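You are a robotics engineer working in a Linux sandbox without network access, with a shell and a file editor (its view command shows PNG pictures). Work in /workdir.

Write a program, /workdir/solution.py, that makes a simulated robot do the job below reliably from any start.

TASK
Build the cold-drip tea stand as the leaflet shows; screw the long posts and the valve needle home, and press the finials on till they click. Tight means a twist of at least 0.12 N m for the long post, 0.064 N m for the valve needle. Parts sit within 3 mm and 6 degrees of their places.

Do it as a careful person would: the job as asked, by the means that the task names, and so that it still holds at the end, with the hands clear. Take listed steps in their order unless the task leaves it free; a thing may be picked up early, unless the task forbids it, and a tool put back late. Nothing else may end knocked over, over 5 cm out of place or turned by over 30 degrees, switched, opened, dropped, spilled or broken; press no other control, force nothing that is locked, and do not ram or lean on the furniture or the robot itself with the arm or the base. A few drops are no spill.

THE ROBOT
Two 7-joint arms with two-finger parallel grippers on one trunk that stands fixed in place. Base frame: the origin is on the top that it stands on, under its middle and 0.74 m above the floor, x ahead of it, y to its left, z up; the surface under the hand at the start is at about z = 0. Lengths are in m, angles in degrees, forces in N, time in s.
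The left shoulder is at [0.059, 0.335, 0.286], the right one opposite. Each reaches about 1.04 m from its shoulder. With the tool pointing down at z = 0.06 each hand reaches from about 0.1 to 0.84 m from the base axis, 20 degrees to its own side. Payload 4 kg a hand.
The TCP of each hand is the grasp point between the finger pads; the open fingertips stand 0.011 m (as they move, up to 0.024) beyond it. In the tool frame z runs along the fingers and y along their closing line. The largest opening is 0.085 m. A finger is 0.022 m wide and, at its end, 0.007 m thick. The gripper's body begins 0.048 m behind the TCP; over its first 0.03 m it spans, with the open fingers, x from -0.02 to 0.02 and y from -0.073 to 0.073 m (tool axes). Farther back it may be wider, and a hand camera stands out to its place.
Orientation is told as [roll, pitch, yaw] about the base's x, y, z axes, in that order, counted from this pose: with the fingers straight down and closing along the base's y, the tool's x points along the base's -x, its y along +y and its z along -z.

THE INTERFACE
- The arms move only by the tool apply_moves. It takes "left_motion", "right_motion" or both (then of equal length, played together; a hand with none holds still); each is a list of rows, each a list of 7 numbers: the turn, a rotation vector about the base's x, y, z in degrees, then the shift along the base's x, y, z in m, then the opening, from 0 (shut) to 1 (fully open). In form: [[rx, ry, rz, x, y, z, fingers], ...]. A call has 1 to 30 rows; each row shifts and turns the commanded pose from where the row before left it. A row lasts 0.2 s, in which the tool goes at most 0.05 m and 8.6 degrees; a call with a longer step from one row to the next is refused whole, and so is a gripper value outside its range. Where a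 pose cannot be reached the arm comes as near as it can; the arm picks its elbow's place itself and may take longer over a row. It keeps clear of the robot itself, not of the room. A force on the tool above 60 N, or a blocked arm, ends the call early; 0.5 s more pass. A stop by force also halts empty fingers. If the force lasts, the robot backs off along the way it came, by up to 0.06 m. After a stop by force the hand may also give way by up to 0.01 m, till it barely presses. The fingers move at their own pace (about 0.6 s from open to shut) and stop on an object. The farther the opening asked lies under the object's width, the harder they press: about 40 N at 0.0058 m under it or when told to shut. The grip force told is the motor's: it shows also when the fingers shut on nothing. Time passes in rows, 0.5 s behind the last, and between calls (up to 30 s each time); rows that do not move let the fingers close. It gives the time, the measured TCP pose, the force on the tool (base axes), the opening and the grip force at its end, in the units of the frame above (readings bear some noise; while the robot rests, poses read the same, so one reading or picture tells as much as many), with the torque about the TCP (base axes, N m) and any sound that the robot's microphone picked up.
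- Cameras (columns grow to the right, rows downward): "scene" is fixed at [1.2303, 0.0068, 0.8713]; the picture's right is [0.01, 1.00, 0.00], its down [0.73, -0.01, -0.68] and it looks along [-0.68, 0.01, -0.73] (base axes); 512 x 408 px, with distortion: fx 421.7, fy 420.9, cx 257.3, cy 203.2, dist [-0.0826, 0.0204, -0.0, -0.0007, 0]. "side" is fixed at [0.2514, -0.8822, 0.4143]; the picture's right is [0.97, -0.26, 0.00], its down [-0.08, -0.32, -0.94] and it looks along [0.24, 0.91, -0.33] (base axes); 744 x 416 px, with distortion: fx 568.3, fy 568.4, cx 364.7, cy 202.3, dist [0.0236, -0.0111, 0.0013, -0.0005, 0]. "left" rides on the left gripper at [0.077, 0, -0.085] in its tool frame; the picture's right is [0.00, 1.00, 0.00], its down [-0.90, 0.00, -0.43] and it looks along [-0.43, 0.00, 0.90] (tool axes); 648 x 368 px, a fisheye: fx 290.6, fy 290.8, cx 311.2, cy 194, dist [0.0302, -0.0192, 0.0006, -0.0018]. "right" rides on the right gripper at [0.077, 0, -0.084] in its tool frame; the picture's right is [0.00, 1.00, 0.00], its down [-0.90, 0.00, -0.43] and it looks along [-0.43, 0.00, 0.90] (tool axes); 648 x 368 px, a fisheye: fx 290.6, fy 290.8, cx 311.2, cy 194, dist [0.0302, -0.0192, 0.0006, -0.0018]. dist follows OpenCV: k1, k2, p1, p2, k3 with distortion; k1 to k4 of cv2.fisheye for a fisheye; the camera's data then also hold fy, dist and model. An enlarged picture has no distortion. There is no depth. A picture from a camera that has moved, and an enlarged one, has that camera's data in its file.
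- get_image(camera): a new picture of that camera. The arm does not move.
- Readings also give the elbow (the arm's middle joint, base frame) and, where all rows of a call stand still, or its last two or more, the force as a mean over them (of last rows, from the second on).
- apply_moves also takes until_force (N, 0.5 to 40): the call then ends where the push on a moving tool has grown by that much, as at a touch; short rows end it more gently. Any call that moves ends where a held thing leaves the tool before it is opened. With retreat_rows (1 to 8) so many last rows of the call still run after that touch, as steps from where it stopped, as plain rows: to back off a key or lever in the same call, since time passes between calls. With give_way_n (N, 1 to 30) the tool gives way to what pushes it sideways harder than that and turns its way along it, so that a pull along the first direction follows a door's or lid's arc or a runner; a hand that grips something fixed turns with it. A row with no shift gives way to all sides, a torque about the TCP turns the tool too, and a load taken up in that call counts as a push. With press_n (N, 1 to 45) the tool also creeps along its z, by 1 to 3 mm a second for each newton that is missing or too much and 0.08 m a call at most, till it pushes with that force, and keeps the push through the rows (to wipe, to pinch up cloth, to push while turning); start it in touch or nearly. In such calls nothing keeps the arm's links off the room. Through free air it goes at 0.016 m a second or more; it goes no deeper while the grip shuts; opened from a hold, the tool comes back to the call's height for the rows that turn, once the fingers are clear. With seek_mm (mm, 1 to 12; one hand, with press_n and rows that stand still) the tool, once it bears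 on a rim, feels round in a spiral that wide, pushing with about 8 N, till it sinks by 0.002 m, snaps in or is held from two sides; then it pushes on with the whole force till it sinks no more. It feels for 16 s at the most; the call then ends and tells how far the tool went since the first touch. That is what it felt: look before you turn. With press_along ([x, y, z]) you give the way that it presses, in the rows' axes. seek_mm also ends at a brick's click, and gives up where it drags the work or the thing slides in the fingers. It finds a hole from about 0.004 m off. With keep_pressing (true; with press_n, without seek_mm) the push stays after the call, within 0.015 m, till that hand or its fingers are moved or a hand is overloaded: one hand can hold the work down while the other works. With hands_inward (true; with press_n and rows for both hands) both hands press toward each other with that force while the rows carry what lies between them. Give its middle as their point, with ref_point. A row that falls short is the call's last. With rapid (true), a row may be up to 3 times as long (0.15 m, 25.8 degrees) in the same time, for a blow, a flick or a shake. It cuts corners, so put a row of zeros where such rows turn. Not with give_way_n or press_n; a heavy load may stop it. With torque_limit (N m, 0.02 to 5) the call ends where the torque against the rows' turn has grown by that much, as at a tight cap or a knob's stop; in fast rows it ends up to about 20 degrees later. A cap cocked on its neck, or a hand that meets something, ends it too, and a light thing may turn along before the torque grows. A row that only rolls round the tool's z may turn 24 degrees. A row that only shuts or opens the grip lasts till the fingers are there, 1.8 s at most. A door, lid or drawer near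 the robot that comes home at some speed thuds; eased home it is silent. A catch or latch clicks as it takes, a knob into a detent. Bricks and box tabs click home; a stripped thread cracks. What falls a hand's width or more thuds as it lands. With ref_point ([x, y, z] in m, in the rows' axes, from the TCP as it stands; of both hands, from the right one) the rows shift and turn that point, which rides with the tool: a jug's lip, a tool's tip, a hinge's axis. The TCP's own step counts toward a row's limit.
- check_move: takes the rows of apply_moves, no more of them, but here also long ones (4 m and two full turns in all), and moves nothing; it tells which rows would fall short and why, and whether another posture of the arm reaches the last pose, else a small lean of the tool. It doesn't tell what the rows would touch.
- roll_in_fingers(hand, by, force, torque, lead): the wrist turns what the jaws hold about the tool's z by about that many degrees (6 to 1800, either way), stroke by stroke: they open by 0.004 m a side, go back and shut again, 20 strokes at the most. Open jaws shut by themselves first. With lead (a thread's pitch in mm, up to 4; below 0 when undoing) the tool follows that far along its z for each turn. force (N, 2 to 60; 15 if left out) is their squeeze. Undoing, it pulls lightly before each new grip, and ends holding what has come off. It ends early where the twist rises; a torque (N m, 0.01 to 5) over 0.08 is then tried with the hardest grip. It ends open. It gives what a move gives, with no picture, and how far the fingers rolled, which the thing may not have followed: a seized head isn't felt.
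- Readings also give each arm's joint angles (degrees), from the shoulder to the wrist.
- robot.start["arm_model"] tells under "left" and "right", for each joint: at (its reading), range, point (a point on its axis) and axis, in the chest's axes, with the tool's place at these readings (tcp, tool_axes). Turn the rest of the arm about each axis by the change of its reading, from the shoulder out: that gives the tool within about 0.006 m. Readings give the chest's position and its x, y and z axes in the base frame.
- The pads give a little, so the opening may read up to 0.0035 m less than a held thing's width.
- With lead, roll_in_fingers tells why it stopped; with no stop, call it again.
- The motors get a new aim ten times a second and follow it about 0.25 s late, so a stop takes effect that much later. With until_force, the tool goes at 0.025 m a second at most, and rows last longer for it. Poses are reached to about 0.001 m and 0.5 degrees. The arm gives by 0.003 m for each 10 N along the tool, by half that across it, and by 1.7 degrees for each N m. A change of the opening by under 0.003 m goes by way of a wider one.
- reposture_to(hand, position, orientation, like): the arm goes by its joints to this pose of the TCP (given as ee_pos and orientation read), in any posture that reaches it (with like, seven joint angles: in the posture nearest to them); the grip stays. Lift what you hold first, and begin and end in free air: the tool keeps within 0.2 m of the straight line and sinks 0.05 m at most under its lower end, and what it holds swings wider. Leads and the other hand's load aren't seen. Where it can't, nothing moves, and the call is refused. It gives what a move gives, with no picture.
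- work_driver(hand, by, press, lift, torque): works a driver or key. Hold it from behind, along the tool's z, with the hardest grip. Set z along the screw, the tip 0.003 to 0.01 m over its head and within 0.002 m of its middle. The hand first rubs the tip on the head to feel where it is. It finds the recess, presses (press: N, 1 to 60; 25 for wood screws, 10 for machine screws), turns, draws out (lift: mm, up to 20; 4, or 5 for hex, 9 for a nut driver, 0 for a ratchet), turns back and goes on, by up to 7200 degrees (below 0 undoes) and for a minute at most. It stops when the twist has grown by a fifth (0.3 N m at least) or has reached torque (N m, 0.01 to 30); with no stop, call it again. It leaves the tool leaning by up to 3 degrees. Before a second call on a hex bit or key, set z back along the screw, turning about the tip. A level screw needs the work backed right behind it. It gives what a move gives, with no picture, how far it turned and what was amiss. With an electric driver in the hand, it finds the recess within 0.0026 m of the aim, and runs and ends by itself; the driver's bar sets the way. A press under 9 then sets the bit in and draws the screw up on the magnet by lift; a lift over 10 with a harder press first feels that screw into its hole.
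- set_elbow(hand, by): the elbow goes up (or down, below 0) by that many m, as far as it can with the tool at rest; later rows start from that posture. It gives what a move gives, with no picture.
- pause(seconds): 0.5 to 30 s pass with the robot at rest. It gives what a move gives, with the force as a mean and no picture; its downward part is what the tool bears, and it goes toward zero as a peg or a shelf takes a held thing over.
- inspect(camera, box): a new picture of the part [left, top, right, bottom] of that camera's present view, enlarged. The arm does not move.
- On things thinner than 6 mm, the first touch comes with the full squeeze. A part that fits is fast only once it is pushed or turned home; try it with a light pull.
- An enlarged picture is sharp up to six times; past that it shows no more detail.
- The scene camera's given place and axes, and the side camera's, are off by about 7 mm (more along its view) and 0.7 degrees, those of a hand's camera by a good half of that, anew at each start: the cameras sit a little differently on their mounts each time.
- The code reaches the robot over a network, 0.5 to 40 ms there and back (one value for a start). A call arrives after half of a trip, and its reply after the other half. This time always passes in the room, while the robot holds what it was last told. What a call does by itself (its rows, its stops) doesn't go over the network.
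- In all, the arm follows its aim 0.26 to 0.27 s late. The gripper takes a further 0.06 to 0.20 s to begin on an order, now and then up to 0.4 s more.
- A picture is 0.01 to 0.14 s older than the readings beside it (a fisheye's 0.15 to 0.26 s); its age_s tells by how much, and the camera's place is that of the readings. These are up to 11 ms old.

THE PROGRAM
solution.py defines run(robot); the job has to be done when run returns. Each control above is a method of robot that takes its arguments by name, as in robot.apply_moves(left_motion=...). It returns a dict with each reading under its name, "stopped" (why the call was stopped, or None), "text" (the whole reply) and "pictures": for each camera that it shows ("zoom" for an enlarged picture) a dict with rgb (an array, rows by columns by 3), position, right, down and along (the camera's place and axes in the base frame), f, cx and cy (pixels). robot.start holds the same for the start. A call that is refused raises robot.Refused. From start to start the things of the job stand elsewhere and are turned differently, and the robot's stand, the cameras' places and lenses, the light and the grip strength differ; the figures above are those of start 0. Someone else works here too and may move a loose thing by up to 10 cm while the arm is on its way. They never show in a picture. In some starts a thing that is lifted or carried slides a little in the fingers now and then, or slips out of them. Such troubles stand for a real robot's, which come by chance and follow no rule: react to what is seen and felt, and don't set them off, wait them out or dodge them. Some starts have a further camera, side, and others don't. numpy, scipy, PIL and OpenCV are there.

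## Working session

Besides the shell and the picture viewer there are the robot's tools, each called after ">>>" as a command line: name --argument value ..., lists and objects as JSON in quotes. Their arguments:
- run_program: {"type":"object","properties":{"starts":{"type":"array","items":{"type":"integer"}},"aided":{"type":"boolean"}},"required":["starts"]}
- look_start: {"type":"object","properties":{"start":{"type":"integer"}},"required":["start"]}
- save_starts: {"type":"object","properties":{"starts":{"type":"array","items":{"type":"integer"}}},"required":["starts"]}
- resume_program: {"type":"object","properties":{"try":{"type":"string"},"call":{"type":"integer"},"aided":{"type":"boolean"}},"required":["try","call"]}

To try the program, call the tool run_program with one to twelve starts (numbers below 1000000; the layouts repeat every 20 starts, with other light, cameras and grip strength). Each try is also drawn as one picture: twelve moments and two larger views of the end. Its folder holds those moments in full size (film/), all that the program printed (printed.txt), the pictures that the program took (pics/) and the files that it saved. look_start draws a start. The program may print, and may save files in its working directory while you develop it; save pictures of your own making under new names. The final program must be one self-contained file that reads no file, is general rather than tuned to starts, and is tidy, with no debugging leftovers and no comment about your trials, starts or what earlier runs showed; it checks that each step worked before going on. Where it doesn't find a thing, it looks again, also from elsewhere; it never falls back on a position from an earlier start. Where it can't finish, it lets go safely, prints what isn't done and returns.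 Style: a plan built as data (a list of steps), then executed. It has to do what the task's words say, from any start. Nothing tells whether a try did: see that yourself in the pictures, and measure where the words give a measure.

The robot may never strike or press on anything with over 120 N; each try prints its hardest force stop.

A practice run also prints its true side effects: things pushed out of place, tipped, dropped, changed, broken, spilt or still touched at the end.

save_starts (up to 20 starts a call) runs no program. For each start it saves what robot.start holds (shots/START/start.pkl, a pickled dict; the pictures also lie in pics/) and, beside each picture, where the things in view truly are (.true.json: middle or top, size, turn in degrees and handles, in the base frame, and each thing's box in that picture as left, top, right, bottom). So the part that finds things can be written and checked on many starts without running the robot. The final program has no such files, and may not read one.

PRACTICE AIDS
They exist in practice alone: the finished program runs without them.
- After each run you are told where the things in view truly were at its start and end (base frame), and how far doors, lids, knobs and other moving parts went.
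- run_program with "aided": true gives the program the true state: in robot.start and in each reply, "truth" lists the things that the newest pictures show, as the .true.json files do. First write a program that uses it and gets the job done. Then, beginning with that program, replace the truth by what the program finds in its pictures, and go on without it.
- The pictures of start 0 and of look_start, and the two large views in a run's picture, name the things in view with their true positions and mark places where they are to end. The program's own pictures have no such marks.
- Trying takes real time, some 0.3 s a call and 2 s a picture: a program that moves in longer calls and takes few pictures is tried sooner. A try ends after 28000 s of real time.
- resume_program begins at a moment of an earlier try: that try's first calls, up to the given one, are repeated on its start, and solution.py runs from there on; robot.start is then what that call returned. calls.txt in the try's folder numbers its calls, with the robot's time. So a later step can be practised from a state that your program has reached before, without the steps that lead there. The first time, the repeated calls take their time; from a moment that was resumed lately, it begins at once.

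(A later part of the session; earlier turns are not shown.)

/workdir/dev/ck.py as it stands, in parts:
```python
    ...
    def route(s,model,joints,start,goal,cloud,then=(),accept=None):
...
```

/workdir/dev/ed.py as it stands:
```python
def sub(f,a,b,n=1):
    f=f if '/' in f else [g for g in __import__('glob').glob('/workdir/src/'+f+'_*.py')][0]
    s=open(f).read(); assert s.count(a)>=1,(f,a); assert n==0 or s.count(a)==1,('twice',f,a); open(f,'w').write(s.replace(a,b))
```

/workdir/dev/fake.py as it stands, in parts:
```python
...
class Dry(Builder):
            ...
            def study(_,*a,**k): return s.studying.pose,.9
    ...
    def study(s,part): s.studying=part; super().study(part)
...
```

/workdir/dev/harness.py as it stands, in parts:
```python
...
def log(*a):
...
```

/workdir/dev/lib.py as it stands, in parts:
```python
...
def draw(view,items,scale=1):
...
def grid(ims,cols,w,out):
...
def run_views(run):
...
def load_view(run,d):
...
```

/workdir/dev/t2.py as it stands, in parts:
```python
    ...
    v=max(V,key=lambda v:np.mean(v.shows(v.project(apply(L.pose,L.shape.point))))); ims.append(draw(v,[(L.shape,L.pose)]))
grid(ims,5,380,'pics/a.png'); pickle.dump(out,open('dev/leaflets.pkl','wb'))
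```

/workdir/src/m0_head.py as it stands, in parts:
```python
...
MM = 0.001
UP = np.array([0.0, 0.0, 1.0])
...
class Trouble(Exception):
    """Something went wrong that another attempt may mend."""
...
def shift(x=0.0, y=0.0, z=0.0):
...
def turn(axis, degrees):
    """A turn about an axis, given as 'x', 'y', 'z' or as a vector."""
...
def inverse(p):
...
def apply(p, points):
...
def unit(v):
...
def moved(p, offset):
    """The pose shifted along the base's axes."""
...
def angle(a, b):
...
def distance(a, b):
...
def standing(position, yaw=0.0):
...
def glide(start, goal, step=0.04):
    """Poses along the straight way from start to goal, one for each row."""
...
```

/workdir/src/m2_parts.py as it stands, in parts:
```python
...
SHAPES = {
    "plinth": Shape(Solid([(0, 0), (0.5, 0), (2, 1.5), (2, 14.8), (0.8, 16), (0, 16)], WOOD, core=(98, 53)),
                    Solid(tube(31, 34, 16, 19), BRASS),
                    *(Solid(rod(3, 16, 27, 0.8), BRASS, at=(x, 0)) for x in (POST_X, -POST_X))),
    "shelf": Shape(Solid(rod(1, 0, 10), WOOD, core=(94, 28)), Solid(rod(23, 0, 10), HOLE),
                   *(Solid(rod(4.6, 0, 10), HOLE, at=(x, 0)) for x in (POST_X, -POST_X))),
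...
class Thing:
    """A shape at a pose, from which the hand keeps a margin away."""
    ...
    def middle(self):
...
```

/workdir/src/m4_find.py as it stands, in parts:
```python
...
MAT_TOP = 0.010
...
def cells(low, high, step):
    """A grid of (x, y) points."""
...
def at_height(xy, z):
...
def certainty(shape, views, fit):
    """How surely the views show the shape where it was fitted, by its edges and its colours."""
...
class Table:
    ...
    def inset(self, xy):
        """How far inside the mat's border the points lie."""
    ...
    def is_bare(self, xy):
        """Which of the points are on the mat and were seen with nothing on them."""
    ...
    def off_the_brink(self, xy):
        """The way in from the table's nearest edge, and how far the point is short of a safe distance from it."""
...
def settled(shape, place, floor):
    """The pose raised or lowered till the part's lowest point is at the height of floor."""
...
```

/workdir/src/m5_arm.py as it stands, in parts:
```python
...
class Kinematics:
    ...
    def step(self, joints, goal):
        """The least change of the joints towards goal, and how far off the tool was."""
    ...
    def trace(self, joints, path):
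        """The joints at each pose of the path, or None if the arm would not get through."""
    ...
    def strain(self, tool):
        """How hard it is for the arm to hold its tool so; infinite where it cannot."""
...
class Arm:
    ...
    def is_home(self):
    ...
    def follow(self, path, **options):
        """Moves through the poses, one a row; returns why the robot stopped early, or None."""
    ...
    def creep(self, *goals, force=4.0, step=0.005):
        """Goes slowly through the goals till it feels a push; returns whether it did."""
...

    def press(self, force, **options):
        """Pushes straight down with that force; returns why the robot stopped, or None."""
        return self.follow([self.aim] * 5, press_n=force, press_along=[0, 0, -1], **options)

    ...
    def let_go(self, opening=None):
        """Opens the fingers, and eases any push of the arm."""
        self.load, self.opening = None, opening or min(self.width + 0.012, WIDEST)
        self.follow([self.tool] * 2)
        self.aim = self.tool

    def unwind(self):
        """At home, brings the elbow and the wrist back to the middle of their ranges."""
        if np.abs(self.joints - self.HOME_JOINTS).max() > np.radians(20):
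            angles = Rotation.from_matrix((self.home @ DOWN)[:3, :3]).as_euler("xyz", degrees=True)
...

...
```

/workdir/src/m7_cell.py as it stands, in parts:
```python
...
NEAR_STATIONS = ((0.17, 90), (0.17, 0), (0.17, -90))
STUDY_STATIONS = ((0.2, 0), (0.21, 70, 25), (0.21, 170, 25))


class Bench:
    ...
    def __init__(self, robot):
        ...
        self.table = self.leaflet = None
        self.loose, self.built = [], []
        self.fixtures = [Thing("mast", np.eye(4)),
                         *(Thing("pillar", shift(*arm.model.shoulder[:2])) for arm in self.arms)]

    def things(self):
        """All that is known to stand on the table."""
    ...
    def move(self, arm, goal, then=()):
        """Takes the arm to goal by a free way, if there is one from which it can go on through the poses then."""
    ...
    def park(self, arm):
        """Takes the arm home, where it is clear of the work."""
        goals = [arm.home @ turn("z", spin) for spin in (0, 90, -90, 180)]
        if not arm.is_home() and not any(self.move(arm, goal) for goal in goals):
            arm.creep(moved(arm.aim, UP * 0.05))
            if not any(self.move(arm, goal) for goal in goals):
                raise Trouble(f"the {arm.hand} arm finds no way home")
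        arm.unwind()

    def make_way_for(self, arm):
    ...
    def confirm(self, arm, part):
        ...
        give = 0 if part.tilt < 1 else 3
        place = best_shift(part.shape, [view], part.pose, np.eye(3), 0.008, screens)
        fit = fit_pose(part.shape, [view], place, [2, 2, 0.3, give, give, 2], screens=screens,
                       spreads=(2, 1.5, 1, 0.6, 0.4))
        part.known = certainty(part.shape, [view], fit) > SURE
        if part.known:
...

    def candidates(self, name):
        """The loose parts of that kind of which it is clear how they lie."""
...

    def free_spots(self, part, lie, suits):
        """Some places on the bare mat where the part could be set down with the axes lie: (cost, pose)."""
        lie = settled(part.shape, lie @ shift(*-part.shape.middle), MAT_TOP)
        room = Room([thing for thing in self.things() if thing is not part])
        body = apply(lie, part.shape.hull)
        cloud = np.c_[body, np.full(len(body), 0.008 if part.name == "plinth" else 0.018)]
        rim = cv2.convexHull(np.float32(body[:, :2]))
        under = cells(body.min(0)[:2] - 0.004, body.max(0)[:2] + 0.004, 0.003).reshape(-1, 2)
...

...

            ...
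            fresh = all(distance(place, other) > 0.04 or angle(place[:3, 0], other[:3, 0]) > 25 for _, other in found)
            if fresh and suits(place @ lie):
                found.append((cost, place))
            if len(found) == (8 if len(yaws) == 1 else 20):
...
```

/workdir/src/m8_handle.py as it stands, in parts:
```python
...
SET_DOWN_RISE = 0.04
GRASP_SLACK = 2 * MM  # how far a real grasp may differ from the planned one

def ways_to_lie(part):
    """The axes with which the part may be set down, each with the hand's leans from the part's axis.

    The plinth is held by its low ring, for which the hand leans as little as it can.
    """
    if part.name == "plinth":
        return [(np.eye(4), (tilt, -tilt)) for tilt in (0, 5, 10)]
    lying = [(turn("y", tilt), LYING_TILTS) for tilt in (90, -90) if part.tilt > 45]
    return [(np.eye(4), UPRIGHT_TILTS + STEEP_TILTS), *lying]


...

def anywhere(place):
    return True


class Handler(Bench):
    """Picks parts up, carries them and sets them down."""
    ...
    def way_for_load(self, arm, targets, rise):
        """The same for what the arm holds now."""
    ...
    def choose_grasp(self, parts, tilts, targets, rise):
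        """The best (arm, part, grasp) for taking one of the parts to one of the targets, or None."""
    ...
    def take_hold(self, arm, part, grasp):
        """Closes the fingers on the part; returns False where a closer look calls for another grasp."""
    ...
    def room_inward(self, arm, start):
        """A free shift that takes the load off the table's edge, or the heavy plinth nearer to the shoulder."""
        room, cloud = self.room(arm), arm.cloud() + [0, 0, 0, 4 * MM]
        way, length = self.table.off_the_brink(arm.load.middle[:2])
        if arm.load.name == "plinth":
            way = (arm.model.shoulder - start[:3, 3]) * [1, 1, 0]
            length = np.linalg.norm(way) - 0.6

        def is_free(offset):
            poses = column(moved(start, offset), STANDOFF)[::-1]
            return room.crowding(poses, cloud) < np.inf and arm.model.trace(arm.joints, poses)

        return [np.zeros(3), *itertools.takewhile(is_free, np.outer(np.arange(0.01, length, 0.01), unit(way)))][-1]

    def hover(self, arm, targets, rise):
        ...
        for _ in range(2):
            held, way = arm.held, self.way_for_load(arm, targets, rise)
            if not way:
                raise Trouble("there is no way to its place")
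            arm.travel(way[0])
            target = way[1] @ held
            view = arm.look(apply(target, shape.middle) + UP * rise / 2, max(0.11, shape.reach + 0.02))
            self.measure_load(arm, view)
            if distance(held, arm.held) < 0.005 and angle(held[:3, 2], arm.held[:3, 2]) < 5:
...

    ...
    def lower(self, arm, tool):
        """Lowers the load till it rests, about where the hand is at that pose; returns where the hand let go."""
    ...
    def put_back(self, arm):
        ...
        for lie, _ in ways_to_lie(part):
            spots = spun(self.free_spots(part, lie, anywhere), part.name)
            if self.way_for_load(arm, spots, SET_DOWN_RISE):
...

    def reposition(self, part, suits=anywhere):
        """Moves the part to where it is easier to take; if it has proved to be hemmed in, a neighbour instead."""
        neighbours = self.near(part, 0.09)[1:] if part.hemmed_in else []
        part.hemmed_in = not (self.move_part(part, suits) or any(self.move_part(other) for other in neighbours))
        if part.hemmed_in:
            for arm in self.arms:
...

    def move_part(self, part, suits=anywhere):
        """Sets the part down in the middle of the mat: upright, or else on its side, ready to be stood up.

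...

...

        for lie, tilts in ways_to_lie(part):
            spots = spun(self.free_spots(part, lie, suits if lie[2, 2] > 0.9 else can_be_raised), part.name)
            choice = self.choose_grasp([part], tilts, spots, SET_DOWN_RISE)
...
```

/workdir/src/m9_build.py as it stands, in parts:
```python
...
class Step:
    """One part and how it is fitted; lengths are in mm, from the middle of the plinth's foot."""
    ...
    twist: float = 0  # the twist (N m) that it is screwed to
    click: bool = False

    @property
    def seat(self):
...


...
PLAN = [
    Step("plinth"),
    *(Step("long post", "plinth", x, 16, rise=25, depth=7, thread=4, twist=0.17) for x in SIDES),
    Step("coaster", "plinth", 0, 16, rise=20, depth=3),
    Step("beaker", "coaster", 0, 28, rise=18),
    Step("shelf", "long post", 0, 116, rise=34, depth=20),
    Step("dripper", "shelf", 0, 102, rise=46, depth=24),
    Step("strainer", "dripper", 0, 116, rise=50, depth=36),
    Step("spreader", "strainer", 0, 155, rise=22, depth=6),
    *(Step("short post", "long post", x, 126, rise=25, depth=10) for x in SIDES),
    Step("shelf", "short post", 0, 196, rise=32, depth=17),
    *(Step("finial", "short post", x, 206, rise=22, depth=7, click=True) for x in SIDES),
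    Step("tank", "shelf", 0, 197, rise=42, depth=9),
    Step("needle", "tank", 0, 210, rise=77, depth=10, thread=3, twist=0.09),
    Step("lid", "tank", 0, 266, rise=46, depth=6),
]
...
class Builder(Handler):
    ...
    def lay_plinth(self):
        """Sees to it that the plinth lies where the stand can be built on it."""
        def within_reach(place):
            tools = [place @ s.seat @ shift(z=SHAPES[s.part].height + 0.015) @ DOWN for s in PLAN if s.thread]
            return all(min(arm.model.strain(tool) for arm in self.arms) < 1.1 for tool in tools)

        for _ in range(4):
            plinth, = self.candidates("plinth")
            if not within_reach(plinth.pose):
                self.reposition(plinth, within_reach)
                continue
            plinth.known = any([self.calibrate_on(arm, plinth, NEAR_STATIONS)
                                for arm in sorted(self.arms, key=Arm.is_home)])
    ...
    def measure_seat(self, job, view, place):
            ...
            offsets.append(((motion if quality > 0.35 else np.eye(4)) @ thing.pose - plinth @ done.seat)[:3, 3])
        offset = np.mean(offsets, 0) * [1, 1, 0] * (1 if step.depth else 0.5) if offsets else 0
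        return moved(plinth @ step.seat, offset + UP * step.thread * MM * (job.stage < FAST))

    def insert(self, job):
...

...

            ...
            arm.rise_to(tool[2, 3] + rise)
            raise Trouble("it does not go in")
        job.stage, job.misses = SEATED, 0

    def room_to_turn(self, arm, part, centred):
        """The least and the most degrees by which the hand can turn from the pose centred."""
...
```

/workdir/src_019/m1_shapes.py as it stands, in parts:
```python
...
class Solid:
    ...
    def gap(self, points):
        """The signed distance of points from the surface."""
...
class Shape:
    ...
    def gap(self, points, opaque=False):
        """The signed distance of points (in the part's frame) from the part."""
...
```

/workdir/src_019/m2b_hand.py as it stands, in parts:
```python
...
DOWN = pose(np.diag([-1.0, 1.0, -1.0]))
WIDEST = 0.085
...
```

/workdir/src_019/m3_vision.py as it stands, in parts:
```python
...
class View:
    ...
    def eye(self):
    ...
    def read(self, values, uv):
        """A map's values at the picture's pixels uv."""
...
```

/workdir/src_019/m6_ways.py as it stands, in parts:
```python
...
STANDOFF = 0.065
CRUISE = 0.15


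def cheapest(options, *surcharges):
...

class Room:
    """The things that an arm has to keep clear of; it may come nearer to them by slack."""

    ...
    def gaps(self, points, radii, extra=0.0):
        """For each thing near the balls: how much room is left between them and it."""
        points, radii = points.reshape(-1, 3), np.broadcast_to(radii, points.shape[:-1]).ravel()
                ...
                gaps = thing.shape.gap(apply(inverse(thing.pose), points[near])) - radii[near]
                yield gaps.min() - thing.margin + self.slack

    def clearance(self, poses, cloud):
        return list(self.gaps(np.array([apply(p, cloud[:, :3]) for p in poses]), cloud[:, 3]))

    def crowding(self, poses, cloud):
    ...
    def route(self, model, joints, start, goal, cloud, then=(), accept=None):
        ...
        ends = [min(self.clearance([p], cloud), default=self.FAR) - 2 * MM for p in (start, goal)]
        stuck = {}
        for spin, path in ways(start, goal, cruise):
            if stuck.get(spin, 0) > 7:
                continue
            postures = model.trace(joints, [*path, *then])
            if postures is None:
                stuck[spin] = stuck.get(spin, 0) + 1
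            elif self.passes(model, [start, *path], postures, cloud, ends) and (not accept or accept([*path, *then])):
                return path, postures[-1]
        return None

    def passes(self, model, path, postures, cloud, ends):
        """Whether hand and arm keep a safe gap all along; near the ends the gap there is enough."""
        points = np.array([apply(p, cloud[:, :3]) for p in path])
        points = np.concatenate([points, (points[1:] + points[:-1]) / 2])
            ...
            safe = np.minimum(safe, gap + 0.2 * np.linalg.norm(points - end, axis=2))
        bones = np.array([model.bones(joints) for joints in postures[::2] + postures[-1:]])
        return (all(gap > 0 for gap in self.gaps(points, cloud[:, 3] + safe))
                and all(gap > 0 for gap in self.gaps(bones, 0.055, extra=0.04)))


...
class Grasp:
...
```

```bash
cd /workdir; cp -r src src_020; python3 - <<'P'
exec(open('/workdir/dev/ed.py').read())
# --- arm
sub('m5','''        """Opens the fingers, and eases any push of the arm."""
        self.load, self.opening = None, opening or min(self.width + 0.012, WIDEST)
        self.follow([self.tool] * 2)
''','''        """Opens the fingers, and eases any downward push of the arm."""
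        self.load, self.opening = None, opening or min(self.width + 0.012, WIDEST)
        self.follow([moved(self.aim, UP * (self.tool - self.aim)[2, 3])] * 2)
''')
sub('m5','''    def press(self, force, **options):
''','''    def centre_load(self, point):
        """Nudges the load sideways till its foot is over the point, as far as it yields."""
        for _ in range(3):
            offset = (point - (self.tool @ self.held)[:3, 3]) * [1, 1, 0]
            if np.linalg.norm(offset) < 0.7 * MM or self.creep(moved(self.aim, 0.8 * offset), force=2.5):
                break

    def press(self, force, **options):
''')
sub('m5','''        """At home, brings the elbow and the wrist back to the middle of their ranges."""
''','''        """From home or from high up, goes by the joints to the home posture, in the middle of their ranges."""
''')
# --- ways
sub('m6','''class Room:
''','''def sidesteps(start):
    """Poses near start, from which there may be a way out of a tight spot."""
    return [moved(start, turn("z", way)[:3, 0] * reach + UP * 0.01) for reach in (0.05, 0.12)
            for way in range(0, 360, 45)]


class Room:
''')
sub('m6','''        """For each thing near the balls: how much room is left between them and it."""''','''        """Yields each thing near the balls, and how much room is left between them and it."""''')
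sub('m6','''                yield gaps.min() - thing.margin + self.slack
''','''                yield thing, gaps.min() - thing.margin + self.slack
''')
sub('m6','''        return list(self.gaps(np.array([apply(p, cloud[:, :3]) for p in poses]), cloud[:, 3]))
''','''        return [gap for _, gap in self.gaps(np.array([apply(p, cloud[:, :3]) for p in poses]), cloud[:, 3])]
''')
sub('m6','''        stuck = {}
''','''        grazed = [thing for thing, gap in self.gaps(model.bones(joints), ARM_RADIUS, extra=0.04) if gap < 0]
        stuck = Counter()
''')
sub('m6','''            if stuck.get(spin, 0) > 7:
''','''            if stuck[spin] > 7:
''')
sub('m6','''                stuck[spin] = stuck.get(spin, 0) + 1
            elif self.passes(model, [start, *path], postures, cloud, ends) and (not accept or accept([*path, *then])):
                return path, postures[-1]
        return None

    def passes(self, model, path, postures, cloud, ends):
        """Whether hand and arm keep a safe gap all along; near the ends the gap there is enough."""
''','''                stuck[spin] += 1
            elif (self.hand_passes([start, *path], cloud, ends) and self.arm_passes(model, postures, grazed)
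                  and (not accept or accept([*path, *then]))):
                return path, postures[-1]
        return None

    def hand_passes(self, path, cloud, ends):
        """Whether the cloud keeps a safe gap all along; near the ends the gap there is enough."""
''')
sub('m6','''        bones = np.array([model.bones(joints) for joints in postures[::2] + postures[-1:]])
        return (all(gap > 0 for gap in self.gaps(points, cloud[:, 3] + safe))
                and all(gap > 0 for gap in self.gaps(bones, 0.055, extra=0.04)))
''','''        return all(gap > 0 for _, gap in self.gaps(points, cloud[:, 3] + safe))

    def arm_passes(self, model, postures, grazed):
        """Whether the arm keeps clear of all things but those that it is near to already."""
        bones = np.array([model.bones(joints) for joints in postures[::2] + postures[-1:]])
        return all(gap > 0 or thing in grazed for thing, gap in self.gaps(bones, ARM_RADIUS, extra=0.04))
''')
sub('m6','''CRUISE = 0.15
''','''CRUISE = 0.15
ARM_RADIUS = 0.055
''')
# --- bench
sub('m7','''        """Takes the arm home, where it is clear of the work."""
        goals = [arm.home @ turn("z", spin) for spin in (0, 90, -90, 180)]
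        if not arm.is_home() and not any(self.move(arm, goal) for goal in goals):
            arm.creep(moved(arm.aim, UP * 0.05))
            if not any(self.move(arm, goal) for goal in goals):
                raise Trouble(f"the {arm.hand} arm finds no way home")
        arm.unwind()
''','''        """Takes the arm home, where it is clear of the work; out of a tight spot by a step aside or from above."""
        room, cloud = self.room(arm, others_home=False), arm.cloud()

        def goes_home():
            return any(self.move(arm, arm.home @ turn("z", spin)) for spin in (0, 90, -90, 180))

        def goes_by(aside):
            first = room.route(arm.model, arm.joints, arm.aim, aside, cloud)
            onward = first and room.route(arm.model, first[1], aside, arm.home, cloud)
            return onward and self.move(arm, aside) and goes_home()

        if not (arm.is_home() or goes_home() or any(goes_by(aside) for aside in sidesteps(arm.aim))):
            arm.creep(moved(arm.aim, UP * max(ABOVE_ALL - arm.aim[2, 3], 0)))
            if not goes_home() and arm.tool[2, 3] < ABOVE_ALL - 0.02:
                raise Trouble(f"the {arm.hand} arm finds no way home")
        arm.unwind()
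''')
sub('m7','''STUDY_STATIONS = ((0.2, 0), (0.21, 70, 25), (0.21, 170, 25))
''','''STUDY_STATIONS = ((0.2, 0), (0.21, 70, 25), (0.21, 170, 25))
ABOVE_ALL = 0.46
''')
sub('m7','''    def free_spots(self, part, lie, suits):
        """Some places on the bare mat where the part could be set down with the axes lie: (cost, pose)."""
        lie = settled(part.shape, lie @ shift(*-part.shape.middle), MAT_TOP)
        room = Room([thing for thing in self.things() if thing is not part])
        body = apply(lie, part.shape.hull)
        cloud = np.c_[body, np.full(len(body), 0.008 if part.name == "plinth" else 0.018)]
''','''    def free_spots(self, part, lie, suits=None):
        """Some places on the bare mat where the part could be set down with the axes lie: (cost, pose)."""
        lie = settled(part.shape, lie @ shift(*-part.shape.middle), MAT_TOP)
        room = Room([thing for thing in self.things() if thing is not part] + self.kept_free)
        body = apply(lie, part.shape.hull)
        cloud = np.c_[body, np.full(len(body), 0.018)]
''')
sub('m7','''            if fresh and suits(place @ lie):
''','''            if fresh and (not suits or suits(place @ lie)):
''')
sub('m7','''        self.loose, self.built = [], []
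''','''        self.loose, self.built, self.kept_free = [], [], []
''')
# --- handling
sub('m8','''    """The axes with which the part may be set down, each with the hand's leans from the part's axis.

    The plinth is held by its low ring, for which the hand leans as little as it can.
    """
    if part.name == "plinth":
        return [(np.eye(4), (tilt, -tilt)) for tilt in (0, 5, 10)]
''','''    """The axes with which the part may be set down, each with the hand's leans from the part's axis."""
''')
sub('m8','''def anywhere(place):
    return True


''','')
sub('m8','''        """A free shift that takes the load off the table's edge, or the heavy plinth nearer to the shoulder."""
        room, cloud = self.room(arm), arm.cloud() + [0, 0, 0, 4 * MM]
        way, length = self.table.off_the_brink(arm.load.middle[:2])
        if arm.load.name == "plinth":
            way = (arm.model.shoulder - start[:3, 3]) * [1, 1, 0]
            length = np.linalg.norm(way) - 0.6

        def is_free(offset):
            poses = column(moved(start, offset), STANDOFF)[::-1]
            return room.crowding(poses, cloud) < np.inf and arm.model.trace(arm.joints, poses)

        return [np.zeros(3), *itertools.takewhile(is_free, np.outer(np.arange(0.01, length, 0.01), unit(way)))][-1]
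''','''        """A shift that takes the load in from the table's edge, as far as it is free to rise from there."""
        room, cloud = self.room(arm), arm.cloud()
        way, length = self.table.off_the_brink(arm.load.middle[:2])

        def is_free(offset):
            poses = column(moved(start, offset), STANDOFF)[::-1]
            return (room.crowding(poses, cloud + [0, 0, 0, 4 * MM]) < np.inf and arm.model.trace(arm.joints, poses)
                    and room.crowding(column(poses[-1], 0.2), cloud + [0, 0, 0, 0.018]) < np.inf)

        return [np.zeros(3), *itertools.takewhile(is_free, np.outer(np.arange(0.01, length, 0.01), way))][-1]
''')
sub('m8','''            held, way = arm.held, self.way_for_load(arm, targets, rise)
            if not way:
                raise Trouble("there is no way to its place")
''','''            held, way = arm.held, self.way_for_load(arm, targets, rise)
            if not way:
                self.park(arm)
                way = self.way_for_load(arm, targets, rise)
            if not way:
                raise Trouble("there is no way to its place")
''')
sub('m8','''self.free_spots(part, lie, anywhere)''','''self.free_spots(part, lie)''')
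sub('m8','''    def reposition(self, part, suits=anywhere):''','''    def reposition(self, part):''')
sub('m8','''        part.hemmed_in = not (self.move_part(part, suits) or any(self.move_part(other) for other in neighbours))
''','''        part.hemmed_in = not any(self.move_part(each) for each in (part, *neighbours))
''')
sub('m8','''    def move_part(self, part, suits=anywhere):''','''    def move_part(self, part):''')
sub('m8','''self.free_spots(part, lie, suits if lie[2, 2] > 0.9 else can_be_raised)''','''self.free_spots(part, lie, None if lie[2, 2] > 0.9 else can_be_raised)''')
open('src/m8_handle.py','a').write('''

    def slide_way(self, part, effort):
        """The best place to slide the part to, by the effort of working there, and the parts that lie in its way."""
        hull, others = part.shape.hull, [thing for thing in self.things() if thing is not part]
        cloud, under = np.c_[hull, np.full(len(hull), SLIDE_MARGIN)], cells(hull.min(0)[:2], hull.max(0)[:2], 0.004)

        def in_the_way(goal):
            return [t for t in others if Room([t]).crowding(glide(part.pose, goal, 0.015), cloud) == np.inf]

        def trouble(goal):
            swept = np.array([apply(p, at_height(under, MM)) for p in glide(part.pose, goal, 0.03)]).reshape(-1, 3)
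            swept = swept[~self.table.is_bare(swept[:, :2]) & (self.table.inset(swept[:, :2]) > 0.01)]
            blockers = in_the_way(goal)
            unknown = np.all([t.shape.gap(apply(inverse(t.pose), swept)) > 0.015 for t in (part, *blockers)], 0)
            return np.inf if unknown.any() or any(t not in self.loose for t in blockers) else 0.3 * len(blockers)

        goals = [moved(part.pose, [*offset, 0]) for offset in cells((-0.3, -0.3), (0.3, 0.3), 0.015).reshape(-1, 2)]
        goals = [goal for goal in goals if self.table.inset(apply(goal, hull)[:, :2]).min() > 0]
        for _, goal in cheapest([(effort(goal) + 2 * distance(goal, part.pose), goal) for goal in goals], trouble):
            return goal, in_the_way(goal)
        raise Trouble("there is no room to slide it")

    def slide(self, part, effort):
        """Slides the plinth over the mat, by its ring, to where the effort is low; or first clears its way."""
        goal, blockers = self.slide_way(part, effort)
        if blockers:
            self.kept_free = [Thing(part.name, p, margin=SLIDE_MARGIN) for p in glide(part.pose, goal)]
            if blockers[0].known:
                return self.reposition(blockers[0])
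            return self.study(blockers[0])
        choices = (self.choose_grasp([part], (tilt, -tilt), [(0.0, goal)], SET_DOWN_RISE) for tilt in (0, 5, 10))
        choice = next(filter(None, choices), None)
        if not choice:
            raise Trouble("no hand can take it")
        if self.take_hold(*choice):
            arm, offset = choice[0], (goal - part.pose)[:3, 3]
            arm.creep(moved(arm.aim, UP * 2 * MM), moved(arm.aim, offset + UP * 2 * MM), force=15)
            offset = (arm.tool - arm.gripped_at)[:3, 3] * [1, 1, 0]
            part.pose = moved(part.pose, offset)
            self.lower(arm, moved(arm.gripped_at, offset))
''')
sub('m8','''GRASP_SLACK =''','''SLIDE_MARGIN = 0.022
GRASP_SLACK =''')
# --- building
sub('m9','''        def within_reach(place):
            tools = [place @ s.seat @ shift(z=SHAPES[s.part].height + 0.015) @ DOWN for s in PLAN if s.thread]
            return all(min(arm.model.strain(tool) for arm in self.arms) < 1.1 for tool in tools)

        for _ in range(4):
            plinth, = self.candidates("plinth")
            if not within_reach(plinth.pose):
                self.reposition(plinth, within_reach)
                continue
''','''        def effort(place):
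            """How hard it is to reach the screws of a stand at that place."""
            tools = [place @ s.seat @ shift(z=SHAPES[s.part].height + 0.015) @ DOWN for s in PLAN if s.thread]
            return max(min(arm.model.strain(tool) for arm in self.arms) for tool in tools)

        for _ in range(8):
            plinth, = self.candidates("plinth")
            if effort(plinth.pose) > 1.1:
                self.slide(plinth, effort)
                continue
            self.kept_free = []
''')
sub('m9','''    click: bool = False
''','''    click: bool = False
    play: bool = False  # whether it can be nudged sideways in its seat
''')
sub('m9','''    Step("coaster", "plinth", 0, 16, rise=20, depth=3),
    Step("beaker", "coaster", 0, 28, rise=18),
''','''    Step("coaster", "plinth", 0, 16, rise=20, depth=3, play=True),
    Step("beaker", "coaster", 0, 28, rise=18, play=True),
''')
sub('m9','''    Step("dripper", "shelf", 0, 102, rise=46, depth=24),
    Step("strainer", "dripper", 0, 116, rise=50, depth=36),
    Step("spreader", "strainer", 0, 155, rise=22, depth=6),
''','''    Step("dripper", "shelf", 0, 102, rise=46, depth=24, play=True),
    Step("strainer", "dripper", 0, 116, rise=50, depth=36, play=True),
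    Step("spreader", "strainer", 0, 155, rise=22, depth=6, play=True),
''')
sub('m9','''rise=42, depth=9),''','''rise=42, depth=9, play=True),''')
sub('m9','''rise=46, depth=6),''','''rise=46, depth=6, play=True),''')
sub('m9','''        offset = np.mean(offsets, 0) * [1, 1, 0] * (1 if step.depth else 0.5) if offsets else 0
''','''        offset = np.mean(offsets, 0) * [1, 1, 0] if offsets else 0
''')
sub('m9','''            raise Trouble("it does not go in")
''','''            raise Trouble("it does not go in")
        if step.play:
            arm.centre_load((seat + self.built[0].pose)[:3, 3] / 2)
''')
P
grep -n "anywhere\|passes(\|\.gaps(" src/*.py dev/ck.py dev/fake.py dev/harness.py; sed -n 1,140p src/m3_vision.py
```

```text
src/m6_ways.py:74:        return [gap for _, gap in self.gaps(np.array([apply(p, cloud[:, :3]) for p in poses]), cloud[:, 3])]
src/m6_ways.py:85:        grazed = [thing for thing, gap in self.gaps(model.bones(joints), ARM_RADIUS, extra=0.04) if gap < 0]
src/m6_ways.py:93:            elif (self.hand_passes([start, *path], cloud, ends) and self.arm_passes(model, postures, grazed)
src/m6_ways.py:98:    def hand_passes(self, path, cloud, ends):
src/m6_ways.py:105:        return all(gap > 0 for _, gap in self.gaps(points, cloud[:, 3] + safe))
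src/m6_ways.py:107:    def arm_passes(self, model, postures, grazed):
src/m6_ways.py:110:        return all(gap > 0 or thing in grazed for thing, gap in self.gaps(bones, ARM_RADIUS, extra=0.04))
dev/ck.py:24:            rr=Room([th]); g=list(rr.gaps(points,cloud[:,3]+safe)); gb=list(rr.gaps(bones,.055,extra=.04))
# ---------------------------------------------------------------- pictures

# Mean and spread of log(red / green), log(blue / green) and log brightness, all relative to the mat.
COLOURS = {
    "mat": ((0.0, 0.0, -0.1), (0.02, 0.035, 0.3)),
    "table": ((0.19, -0.32, 0.2), (0.02, 0.03, 0.25)),
    "floor": ((0.24, -0.55, -0.4), (0.03, 0.06, 0.25)),
    "white": ((0.13, -0.18, 0.15), (0.025, 0.04, 0.3)),
    "paper": ((0.17, -0.225, 0.33), (0.015, 0.02, 0.2)),
    "black": ((0.13, -0.15, -1.0), (0.03, 0.04, 0.45)),
    "steel": ((0.08, -0.14, -0.55), (0.06, 0.1, 0.25)),
    "glass": ((0.05, -0.14, -0.05), (0.03, 0.05, 0.2)),
    "wood": ((0.36, -0.52, 0.15), (0.04, 0.07, 0.25)),
    "glossy wood": ((0.26, -0.31, 0.42), (0.04, 0.08, 0.15)),
    "shaded wood": ((0.35, -0.37, -0.4), (0.07, 0.13, 0.2)),
    "dark wood": ((0.3, -0.22, -0.9), (0.08, 0.1, 0.3)),
    "brass": ((0.36, -1.05, -0.45), (0.07, 0.22, 0.45)),
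    "green": ((-0.33, -0.53, -0.7), (0.12, 0.1, 0.45)),
    "leaves": ((-0.06, -0.5, -0.5), (0.07, 0.1, 0.3)),
    "red": ((1.05, -0.24, -0.3), (0.28, 0.07, 0.4)),
    "orange": ((0.75, -0.95, 0.0), (0.15, 0.22, 0.3)),
}


def log_colour(rgb):
    log = np.log(rgb + 8.0)
    return np.stack([log[..., 0] - log[..., 1], log[..., 2] - log[..., 1], log.mean(-1)], -1)


def mat_colour(views):
    """The colour of the mat, which is the large blue area in the views."""
    seen = np.concatenate([log_colour(v.image[::4, ::4])[v.clear[::2, ::2] > 0] for v in views])
    seen = seen[seen[:, 2] > np.median(seen[:, 2]) - 0.5]
    blueness = seen[:, 1] - seen[:, 0]
    return np.median(seen[blueness > np.percentile(blueness, 96) - 0.08], 0)


@dataclass
class Camera:
    """What is learnt about a hand's camera: how it sits on its mount, and how it sees the mat."""
    mount: np.ndarray = field(default_factory=lambda: np.eye(4))
    mat_colour: np.ndarray = None
    sightings: list = field(default_factory=list)  # views of the plinth, with its pose in them


def camera_pose(picture):
    axes = np.stack([picture[k] for k in ("right", "down", "along")], 1)
    return pose(Rotation.from_matrix(axes).as_matrix(), picture["position"])


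class View:
    """An enlarged picture from a hand's camera, taken with the tool at this pose and opening.

    Maps of what its pixels show have half its size.
    """

    def __init__(self, picture, camera, tool, width):
        self.camera, self.tool, self.width = camera, tool, width
        self.focal, self.centre = picture["f"], np.array([picture["cx"], picture["cy"]])
        self.given = camera_pose(picture)
        self.image = cv2.GaussianBlur(np.ascontiguousarray(picture["rgb"], np.uint8), (0, 0), 0.8)
        self.mask_hand()

    @property
    def pose(self):
        return self.given @ self.camera.mount

    @property
    def eye(self):
        return self.pose[:3, 3]

    def mask_hand(self):
        """Marks the pixels that show the room, rather than the picture's border or the hand."""
        self.clear = np.zeros(self.image[::2, ::2].shape[:2], np.uint8)
        self.clear[2:-2, 2:-2] = 1
        for block in hand_blocks(self.width)[:7]:
            self.paint(self.clear, apply(self.tool, block), 0, int(self.focal / 100) + 1)

    def paint(self, mask, points, value, border):
        """Fills the outline of the points in a map."""
        hull = cv2.convexHull(np.round(np.clip(self.project(points) / 2, -3000, 3000)).astype(np.int32))
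        cv2.fillConvexPoly(mask, hull, value)
        cv2.polylines(mask, [hull], True, value, border)

    def project(self, points, camera=None):
        """Where points of the base frame lie in the picture."""
        p = apply(inverse(self.pose if camera is None else camera), points)
        return p[..., :2] / np.maximum(p[..., 2:], 0.01) * self.focal + self.centre

    def read(self, values, uv):
        """A map's values at the picture's pixels uv."""
        at = np.clip(uv / 2 + 0.5, 0, np.array(values.shape[::-1]) - 1).astype(int)
        return values[at[..., 1], at[..., 0]]

    def lay_flat(self, values, grid, z):
        """A map's values at the points of a grid at the height z."""
        corner, step = grid[0, 0], grid[1, 1] - grid[0, 0]
        plane = np.array([[0, step[0], corner[0]], [step[1], 0, corner[1]], [0, 0, z], [0, 0, 1]])
        lens = np.array([[self.focal, 0, self.centre[0]], [0, self.focal, self.centre[1]], [0, 0, 2]])
        return cv2.warpPerspective(values, lens @ inverse(self.pose)[:3] @ plane, grid.shape[1::-1],
                                   flags=cv2.INTER_NEAREST | cv2.WARP_INVERSE_MAP)

    @cached_property
    def colours(self):
        """For each of the COLOURS, a map of how likely each pixel shows it (0 to 255)."""
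        seen = log_colour(cv2.pyrDown(np.float32(self.image))) - np.float32(self.camera.mat_colour)
        odds = {name: np.exp(-0.5 * np.sum(((seen - np.float32(mean)) / np.float32(spread)) ** 2, -1))
                / np.sqrt(np.prod(spread), dtype=np.float32) for name, (mean, spread) in COLOURS.items()}
        total = sum(odds.values()) + 0.2
        return {name: cv2.GaussianBlur(np.uint8(255 * value / total), (3, 3), 0.5) for name, value in odds.items()}

    def likeness(self, colours):
        return sum(np.float32(self.colours[name]) for name in colours) * self.clear / 255

    def shows(self, uv):
        return self.read(self.clear, uv) > 0

    def shows_points(self, points, uv):
        """The same for points at these pixels; the fingers cannot hide what lies between them."""
        framed = np.all((uv > 4) & (uv < np.array(self.image.shape[1::-1]) - 4), -1)
        between = np.abs((points - self.tool[:3, 3]) @ self.tool[:3, 1]) < self.width / 2 - MM
        return self.shows(uv) | framed & between

    def sample(self, uv):
        uv = np.float32(uv)
        return np.float32(cv2.remap(self.image, uv[..., 0], uv[..., 1], cv2.INTER_LINEAR, None, cv2.BORDER_REPLICATE))


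@dataclass
class Edges:
    """The edge points of a shape that a view shows, and where and how clearly they were found in it."""
    view: View
    point: np.ndarray  # in the shape's frame
    pixel: np.ndarray
    across: np.ndarray
    metres: np.ndarray  # a pixel's size there
    length: np.ndarray  # of the edge that the point stands for, as it is seen
    strength: np.ndarray = None

    def errors(self, place, camera=None):
```

```bash
cd /workdir; sed -n 140,300p src/m3_vision.py
```

```text
    def errors(self, place, camera=None):
        uv = self.view.project(apply(place, self.point), camera)
        return np.sum((uv - self.pixel) * self.across, 1) * self.metres

    def distinct_length(self):
        """The lengths, shared out where several edges run together in the picture."""
        size = 5 * MM
        cell = np.round(self.pixel * self.metres.sum() / max(len(self.metres), 1) / size) @ [1, 10000]
        cell = np.unique(cell, return_inverse=True)[1]
        return self.length * np.minimum(1, 1.1 * size / np.bincount(cell, self.length)[cell])


class Fit(NamedTuple):
    """A pose laid on pictures, the share of the shape's edges that were found, and the length of all of them."""
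    place: np.ndarray
    quality: float
    length: float

    @property
    def evidence(self):
        """Edges that are found speak for the pose, and those that are missing against it."""
        return self.length * (self.quality - 0.35)


def edges_in_view(view, shape, place, screens=()):
    """The edges that the shape would show at that place, behind the screens (shape, pose)."""
    index = shape.visible_edges(apply(inverse(place), view.eye))
    points = apply(place, shape.point[index])
    uv = view.project(points)
    along = view.project(points + shape.tangent[index] @ place[:3, :3].T) - uv
    metres = (points - view.eye) @ view.pose[:3, 2] / view.focal
    length = np.linalg.norm(along, axis=1) * metres
    keep = view.shows_points(points, uv) & (length > 0.2 * np.linalg.norm(shape.tangent[index], axis=1))
    for other, other_place in screens:
        back = inverse(other_place)
        keep[keep] = ~other.blocks(apply(back, points[keep]), apply(back, view.eye))
    across = unit(along[keep])[:, ::-1] * [1, -1]
    return Edges(view, shape.point[index[keep]], uv[keep], across, metres[keep], length[keep], np.zeros(keep.sum()))


def match_edges(view, shape, place, spread, screens=()):
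    """Looks across each edge of the shape, about spread metres far, for an edge in the picture that runs alike."""
    edges = edges_in_view(view, shape, place, screens)
    if not len(edges.point):
        return edges
    sigma = max(spread / np.median(edges.metres), 1.0)
    step = max(0.5, sigma / 12)
    offsets = np.arange(-int(2.5 * sigma / step) - 3, int(2.5 * sigma / step) + 4) * step
    line = edges.pixel[:, None] + edges.across[:, None] * offsets[:, None]
    aside = (edges.across[:, ::-1] * [1, -1])[:, None] * 1.5
    left, middle, right = (view.sample(line + k * aside) for k in (-1, 0, 1))
    colours = (left + middle + right) / 3
    slope = np.linalg.norm(colours[:, 2:] - colours[:, :-2], axis=2) / (2 * step)
    slope -= np.linalg.norm(left - right, axis=2)[:, 1:-1] / 3
    slope /= 40 + colours[:, 1:-1].mean(2)
    peak = (slope[:, 1:-1] > slope[:, :-2]) & (slope[:, 1:-1] >= slope[:, 2:])
    merit = peak * np.minimum(slope[:, 1:-1], 0.15) * np.exp(-0.5 * (offsets[2:-2] / sigma) ** 2)
    best, row = merit.argmax(1) + 1, np.arange(len(line))
    a, b, c = slope[row, best - 1], slope[row, best], slope[row, best + 1]
    offset = offsets[best + 1] + step * np.clip(0.5 * (a - c) / (a - 2 * b + c - 1e-9), -0.5, 0.5)
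    edges.pixel = edges.pixel + edges.across * offset[:, None]
    edges.strength = np.clip((b - 0.01) / 0.04, 0, 1) * (merit.max(1) > 0)
    return edges


def best_shift(shape, views, place, axes, reach, screens=(), steps=8):
    """The pose shifted along two axes, by up to reach, to where the pictures have most of the shape's edges."""
    span = np.linspace(-reach, reach, 2 * steps + 1)
    shifts = (span[:, None, None] * axes[0] + span[:, None] * axes[1]).reshape(-1, 3)
    merit = np.zeros(len(shifts))
    for view in views:
        edges = edges_in_view(view, shape, place, screens)
        if len(edges.point):
            points = apply(place, edges.point[::2])[:, None] + shifts
            uv = view.project(points)
            half = max(0.6 * reach / steps / np.median(edges.metres), 1.0) * edges.across[::2, None]
            a, b = view.sample(uv + half), view.sample(uv - half)
            contrast = np.linalg.norm(a - b, axis=2) / (40 + (a + b).mean(2) / 2)
            merit += np.average(np.minimum(contrast, 0.3) * view.shows_points(points, uv), 0, edges.length[::2])
    return moved(place, shifts[np.argmax(merit * (1 - 0.05 * np.linalg.norm(shifts, axis=1) / reach))])


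def robust_step(errors, strength, count, spread, prior=None):
    """One Gauss-Newton step; errors(step) and prior(step) give residuals, the latter in sigmas."""
    probes = np.eye(count) * 1e-5
    now = errors(np.zeros(count))
    slopes = np.stack([errors(p) - now for p in probes], 1) / 1e-5
    weight = strength / (1 + (now / (0.6 * spread)) ** 2) ** 2 / (2 * spread) ** 2
    normal, pull = slopes.T @ (slopes * weight[:, None]), slopes.T @ (weight * now)
    if prior:
        off = prior(np.zeros(count))
        bend = np.stack([prior(p) - off for p in probes], 1) / 1e-5
        normal, pull = normal + bend.T @ bend, pull + bend.T @ off
    return -np.linalg.solve(normal + np.eye(count) * 1e2, pull)


def fit_pose(shape, views, start, sigma, frame=None, spreads=(3, 2, 1.5, 1, 0.6, 0.4), screens=(), slack=0.6 * MM):
    """Lays the shape on the pictures' edges.

    sigma tells how far it may shift (mm) and turn (degrees) from start, along the axes of frame.
    """
    frame = pose(None, apply(start, shape.middle)) if frame is None else frame
    scale = np.maximum(sigma, 1e-3) * np.repeat([MM, np.pi / 180], 3)
    local, state = inverse(frame) @ start, np.zeros(6)

    def placed(step):
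        return frame @ nudged(np.eye(4), state + step) @ local

    for spread in spreads:
        matches = [match_edges(view, shape, placed(0), spread * MM, screens) for view in views]
        strength = np.concatenate([m.strength for m in matches])
        if len(strength) < 8:
            return Fit(start, 0.0, 0.0)

        def errors(step):
            return np.concatenate([m.errors(placed(step)) for m in matches])

        for _ in range(2):
            state = state + robust_step(errors, strength, 6, spread * MM, lambda step: (state + step) / scale)
    limit = np.concatenate([np.maximum(slack, 0.9 * m.metres) for m in matches])
    length, found = np.concatenate([m.distinct_length() for m in matches]), np.abs(errors(0)) < limit
    return Fit(placed(0), np.average(np.minimum(2 * strength, 1) * found, weights=length), length.sum())


def calibrate(camera, views, plinth):
    """Finds the camera's seat on its mount from these and earlier views of the plinth.

    Returns the plinth's pose, or None if the views do not show it there.
    """
    sightings, before = [*camera.sightings, (views, plinth)], camera.mount
    scale = np.repeat([5 * MM, np.radians(0.5)], 3)
    state = np.r_[before[:3, 3], np.radians(turn_between(np.eye(4), before)), np.zeros(3 * len(sightings))]

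    def placed(step):
        """The mount, and the plinth's pose in each sighting."""
        mount, shifts = (state + step)[:6], (state + step)[6:].reshape(-1, 3)
        return nudged(np.eye(4), mount), [nudged(place, [x, y, 0, 0, 0, yaw])
                                          for (_, place), (x, y, yaw) in zip(sightings, shifts)]

    def errors(step):
        mount, places = placed(step)
        return np.concatenate([m.errors(places[k], m.view.given @ mount) for k, m in matches])

    for spread in (6, 5, 4, 3, 2, 1.5, 1, 0.7, 0.5, 0.4, 0.3)[3 * bool(camera.sightings):]:
        camera.mount, places = placed(0)
        matches = [(k, match_edges(view, SHAPES["plinth"], places[k], spread * MM))
                   for k, (seen, _) in enumerate(sightings) for view in seen]
        strength = np.concatenate([m.strength for _, m in matches])
        for _ in range(2):
            state += robust_step(errors, strength, len(state), spread * MM, lambda step: (state + step)[:6] / scale)
    camera.mount, places = placed(0)
    if fit_pose(SHAPES["plinth"], views, places[-1], np.zeros(6), spreads=(0.4,)).quality < 0.45:
        camera.mount = before
        return None
    camera.sightings.append((views, places[-1]))
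    return places[-1]
```

```bash
cd /workdir; python3 - <<'P'
exec(open('/workdir/dev/ed.py').read())
sub('m7','''        place = best_shift(part.shape, [view], part.pose, np.eye(3), 0.008, screens)
        fit = fit_pose(part.shape, [view], place, [2, 2, 0.3, give, give, 2], screens=screens,
                       spreads=(2, 1.5, 1, 0.6, 0.4))
''','''        starts = (best_shift(part.shape, [view], part.pose, np.eye(3), reach, screens) for reach in (0.003, 0.008))
        fit = max((fit_pose(part.shape, [view], start, [2, 2, 0.3, give, give, 2], screens=screens,
                            spreads=(2, 1.5, 1, 0.6, 0.4)) for start in starts), key=lambda fit: fit.quality)
''')
P
cat > dev/t46.py <<'P'
# confirm: old against new on recorded views
exec(open('/workdir/dev/lib.py').read())
import re
for run in sys.argv[1:]:
    D=run_views(run); L=open(f'runs/{run}/log.txt').read().split('\n'); out=[]
    for l in L:
        m=re.match(r'\[ *(\d+).*< confirm \w+ ([a-z ]+)\((.*?),(.*?),(.*?) .* = (\w+)',l)
        if not m: continue
        d=D[int(m[1])]; v=load_view(run,d); c=np.array(m.group(3,4,5),float)/1000
        name,P=min(((n,p) for n,p in d['things'] if n==m[2]),key=lambda t:np.linalg.norm(t[1][:3,3]-c)); sh=SHAPES[name]
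        give=0 if angle(P[:3,2],UP)<1 else 3
        fits=[fit_pose(sh,[v],st,[2,2,.3,give,give,2],spreads=(2,1.5,1,.6,.4)) for st in (P,best_shift(sh,[v],P,np.eye(3),.003),best_shift(sh,[v],P,np.eye(3),.008))]
        e=[distance(f.place,fits[2].place)*1000 for f in fits]
        if max(e)>1 or fits[2].quality<.7: print(run,m[1],name,m[6],[f'q{f.quality:.2f} c{certainty(sh,[v],f):.2f} {((f.place-P)[:2,3]*1000).round(1)}' for f in fits],flush=True)
P
python3 dev/t46.py $(ls runs | grep ^020)
```

```text
020_start160 217 coaster True ['q0.56 c0.39 [0.7 0.5]', 'q0.57 c0.40 [0.8 0.5]', 'q0.61 c0.43 [1.5 0.6]']
020_start160 438 finial True ['q0.72 c0.59 [-0.  -0.5]', 'q0.92 c0.82 [2.6 1. ]', 'q0.94 c0.84 [2.5 1. ]']
020_start160 522 needle True ['q0.48 c0.37 [-0.8 -0.3]', 'q0.96 c0.82 [-1.5  2.7]', 'q0.95 c0.81 [-1.7  3.5]']
020_start160 579 lid True ['q0.43 c0.29 [-1.2 -1.1]', 'q0.90 c0.67 [-2.8 -2. ]', 'q0.90 c0.67 [-2.8 -2.1]']
020_start162 295 spreader True ['q0.39 c0.33 [-1.2 -0.7]', 'q1.00 c0.91 [-4.3 -3.6]', 'q1.00 c0.91 [-4.3 -3.6]']
020_start162 472 needle True ['q0.40 c0.27 [0.9 0. ]', 'q0.46 c0.32 [ 1.8 -2.6]', 'q0.80 c0.68 [-3.3 -1.4]']
020_start163 123 long post True ['q0.48 c0.41 [-1.5  2.1]', 'q1.00 c0.86 [-1.8  3.2]', 'q1.00 c0.86 [-1.8  3.2]']
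020_start163 196 beaker True ['q0.52 c0.34 [-0.3  0.1]', 'q0.98 c0.68 [-2.4  2.4]', 'q0.98 c0.68 [-2.4  2.4]']
020_start163 242 dripper True ['q0.87 c0.78 [1.2 0.4]', 'q0.88 c0.79 [ 1.4 -0.9]', 'q0.89 c0.80 [ 0.8 -1.7]']
020_start163 430 needle True ['q0.82 c0.68 [-0.3 -0.7]', 'q0.91 c0.75 [-2.3 -0.3]', 'q0.91 c0.75 [-2.2 -0.3]']
020_start166 673 tank True ['q0.68 c0.54 [-0.6  1.2]', 'q0.68 c0.54 [-0.6  1.2]', 'q0.68 c0.54 [-0.6  1.2]']
020_start166 706 needle True ['q0.91 c0.77 [-0.  -0.6]', 'q0.85 c0.73 [0.5 0.4]', 'q0.88 c0.75 [0.6 0.7]']
020_start168 273 spreader True ['q0.44 c0.38 [-0.4 -0.8]', 'q0.99 c0.89 [-4.2 -2.4]', 'q0.99 c0.89 [-4.3 -2.4]']
020_start168 416 tank True ['q0.42 c0.34 [-0.2 -0.7]', 'q0.87 c0.71 [-0.1 -3.2]', 'q0.87 c0.71 [-0.1 -3.2]']
020_start168 434 needle True ['q0.78 c0.64 [-0.3 -0.2]', 'q0.87 c0.72 [-3.1 -0.1]', 'q0.84 c0.70 [-3.1  0.2]']
020_start168 480 lid True ['q0.40 c0.34 [-1.  -1.1]', 'q0.72 c0.63 [-3.  -3.1]', 'q0.69 c0.61 [-3.  -3.2]']
020_start172 406 tank True ['q0.47 c0.32 [ 0.  -0.2]', 'q0.81 c0.55 [ 2.1 -1.8]', 'q0.81 c0.55 [ 2.1 -1.8]']
020_start174 173 coaster True ['q0.52 c0.36 [-1.  -0.4]', 'q1.00 c0.75 [-4.  -0.5]', 'q1.00 c0.75 [-4.  -0.5]']
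020_start174 191 beaker True ['q0.58 c0.32 [-0.1 -0.6]', 'q0.99 c0.54 [-2.6 -1.5]', 'q0.99 c0.54 [-2.6 -1.5]']
020_start174 248 strainer True ['q0.51 c0.41 [-1.6 -0.1]', 'q0.97 c0.78 [-3.7 -1.3]', 'q1.00 c0.80 [-3.7 -1.2]']
020_start174 297 strainer True ['q0.82 c0.68 [0.1 0.1]', 'q0.82 c0.69 [0.1 1.3]', 'q0.82 c0.68 [0.1 0.1]']
020_start174 466 needle True ['q0.52 c0.40 [-1.  -0.8]', 'q0.94 c0.79 [-2.8 -1.7]', 'q0.94 c0.80 [-2.8 -1.7]']
020_start174 523 lid True ['q0.35 c0.29 [-0.7 -0.5]', 'q0.93 c0.85 [-4.5 -2.2]', 'q0.93 c0.86 [-4.5 -2.2]']
020_start177 279 dripper True ['q0.43 c0.30 [-0.2 -0.2]', 'q0.42 c0.29 [-1.9 -0.2]', 'q0.94 c0.77 [-0.9 -4.2]']
020_start177 470 needle True ['q0.57 c0.49 [-0.1 -1. ]', 'q0.81 c0.71 [-1.  -1.7]', 'q0.81 c0.71 [-1.  -1.7]']
020_start177 527 lid True ['q0.39 c0.30 [ 0.1 -0.7]', 'q0.93 c0.77 [-1.4 -3.4]', 'q0.92 c0.77 [-1.4 -3.6]']
020_start178 191 beaker False ['q0.04 c0.02 [0.  0.2]', 'q0.05 c0.03 [ 0.1 -1. ]', 'q0.11 c0.06 [ 8.5 -8.1]']
```

```bash
cd /workdir; python3 - <<'P'
exec(open('/workdir/dev/ed.py').read())
sub('m7','''        starts = (best_shift(part.shape, [view], part.pose, np.eye(3), reach, screens) for reach in (0.003, 0.008))
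        fit = max((fit_pose(part.shape, [view], start, [2, 2, 0.3, give, give, 2], screens=screens,
                            spreads=(2, 1.5, 1, 0.6, 0.4)) for start in starts), key=lambda fit: fit.quality)
''','''        place = best_shift(part.shape, [view], part.pose, np.eye(3), 0.008, screens)
        fit = fit_pose(part.shape, [view], place, [2, 2, 0.3, give, give, 2], screens=screens,
                       spreads=(2, 1.5, 1, 0.6, 0.4))
''')
exec(open('/workdir/dev/lib.py').read())
run='020_start168'; D=run_views(run); v=load_view(run,D[480]); sh=SHAPES['lid']; ims=[]
for xy in ((653.7,236.2),(654,239)):
    f=fit_pose(sh,[v],standing([xy[0]/1000,xy[1]/1000,.01]),[2,2,.3,0,0,2],spreads=(1,.6,.4)); print(f.quality,f.place[:3,3]); ims.append(draw(v,[(sh,f.place)]))
grid(ims,2,600,'pics/a.png')
P
```

```text
0.710858349991229 [0.6537 0.2363 0.01  ]
0.4498205345518356 [0.654  0.2384 0.01  ]
```

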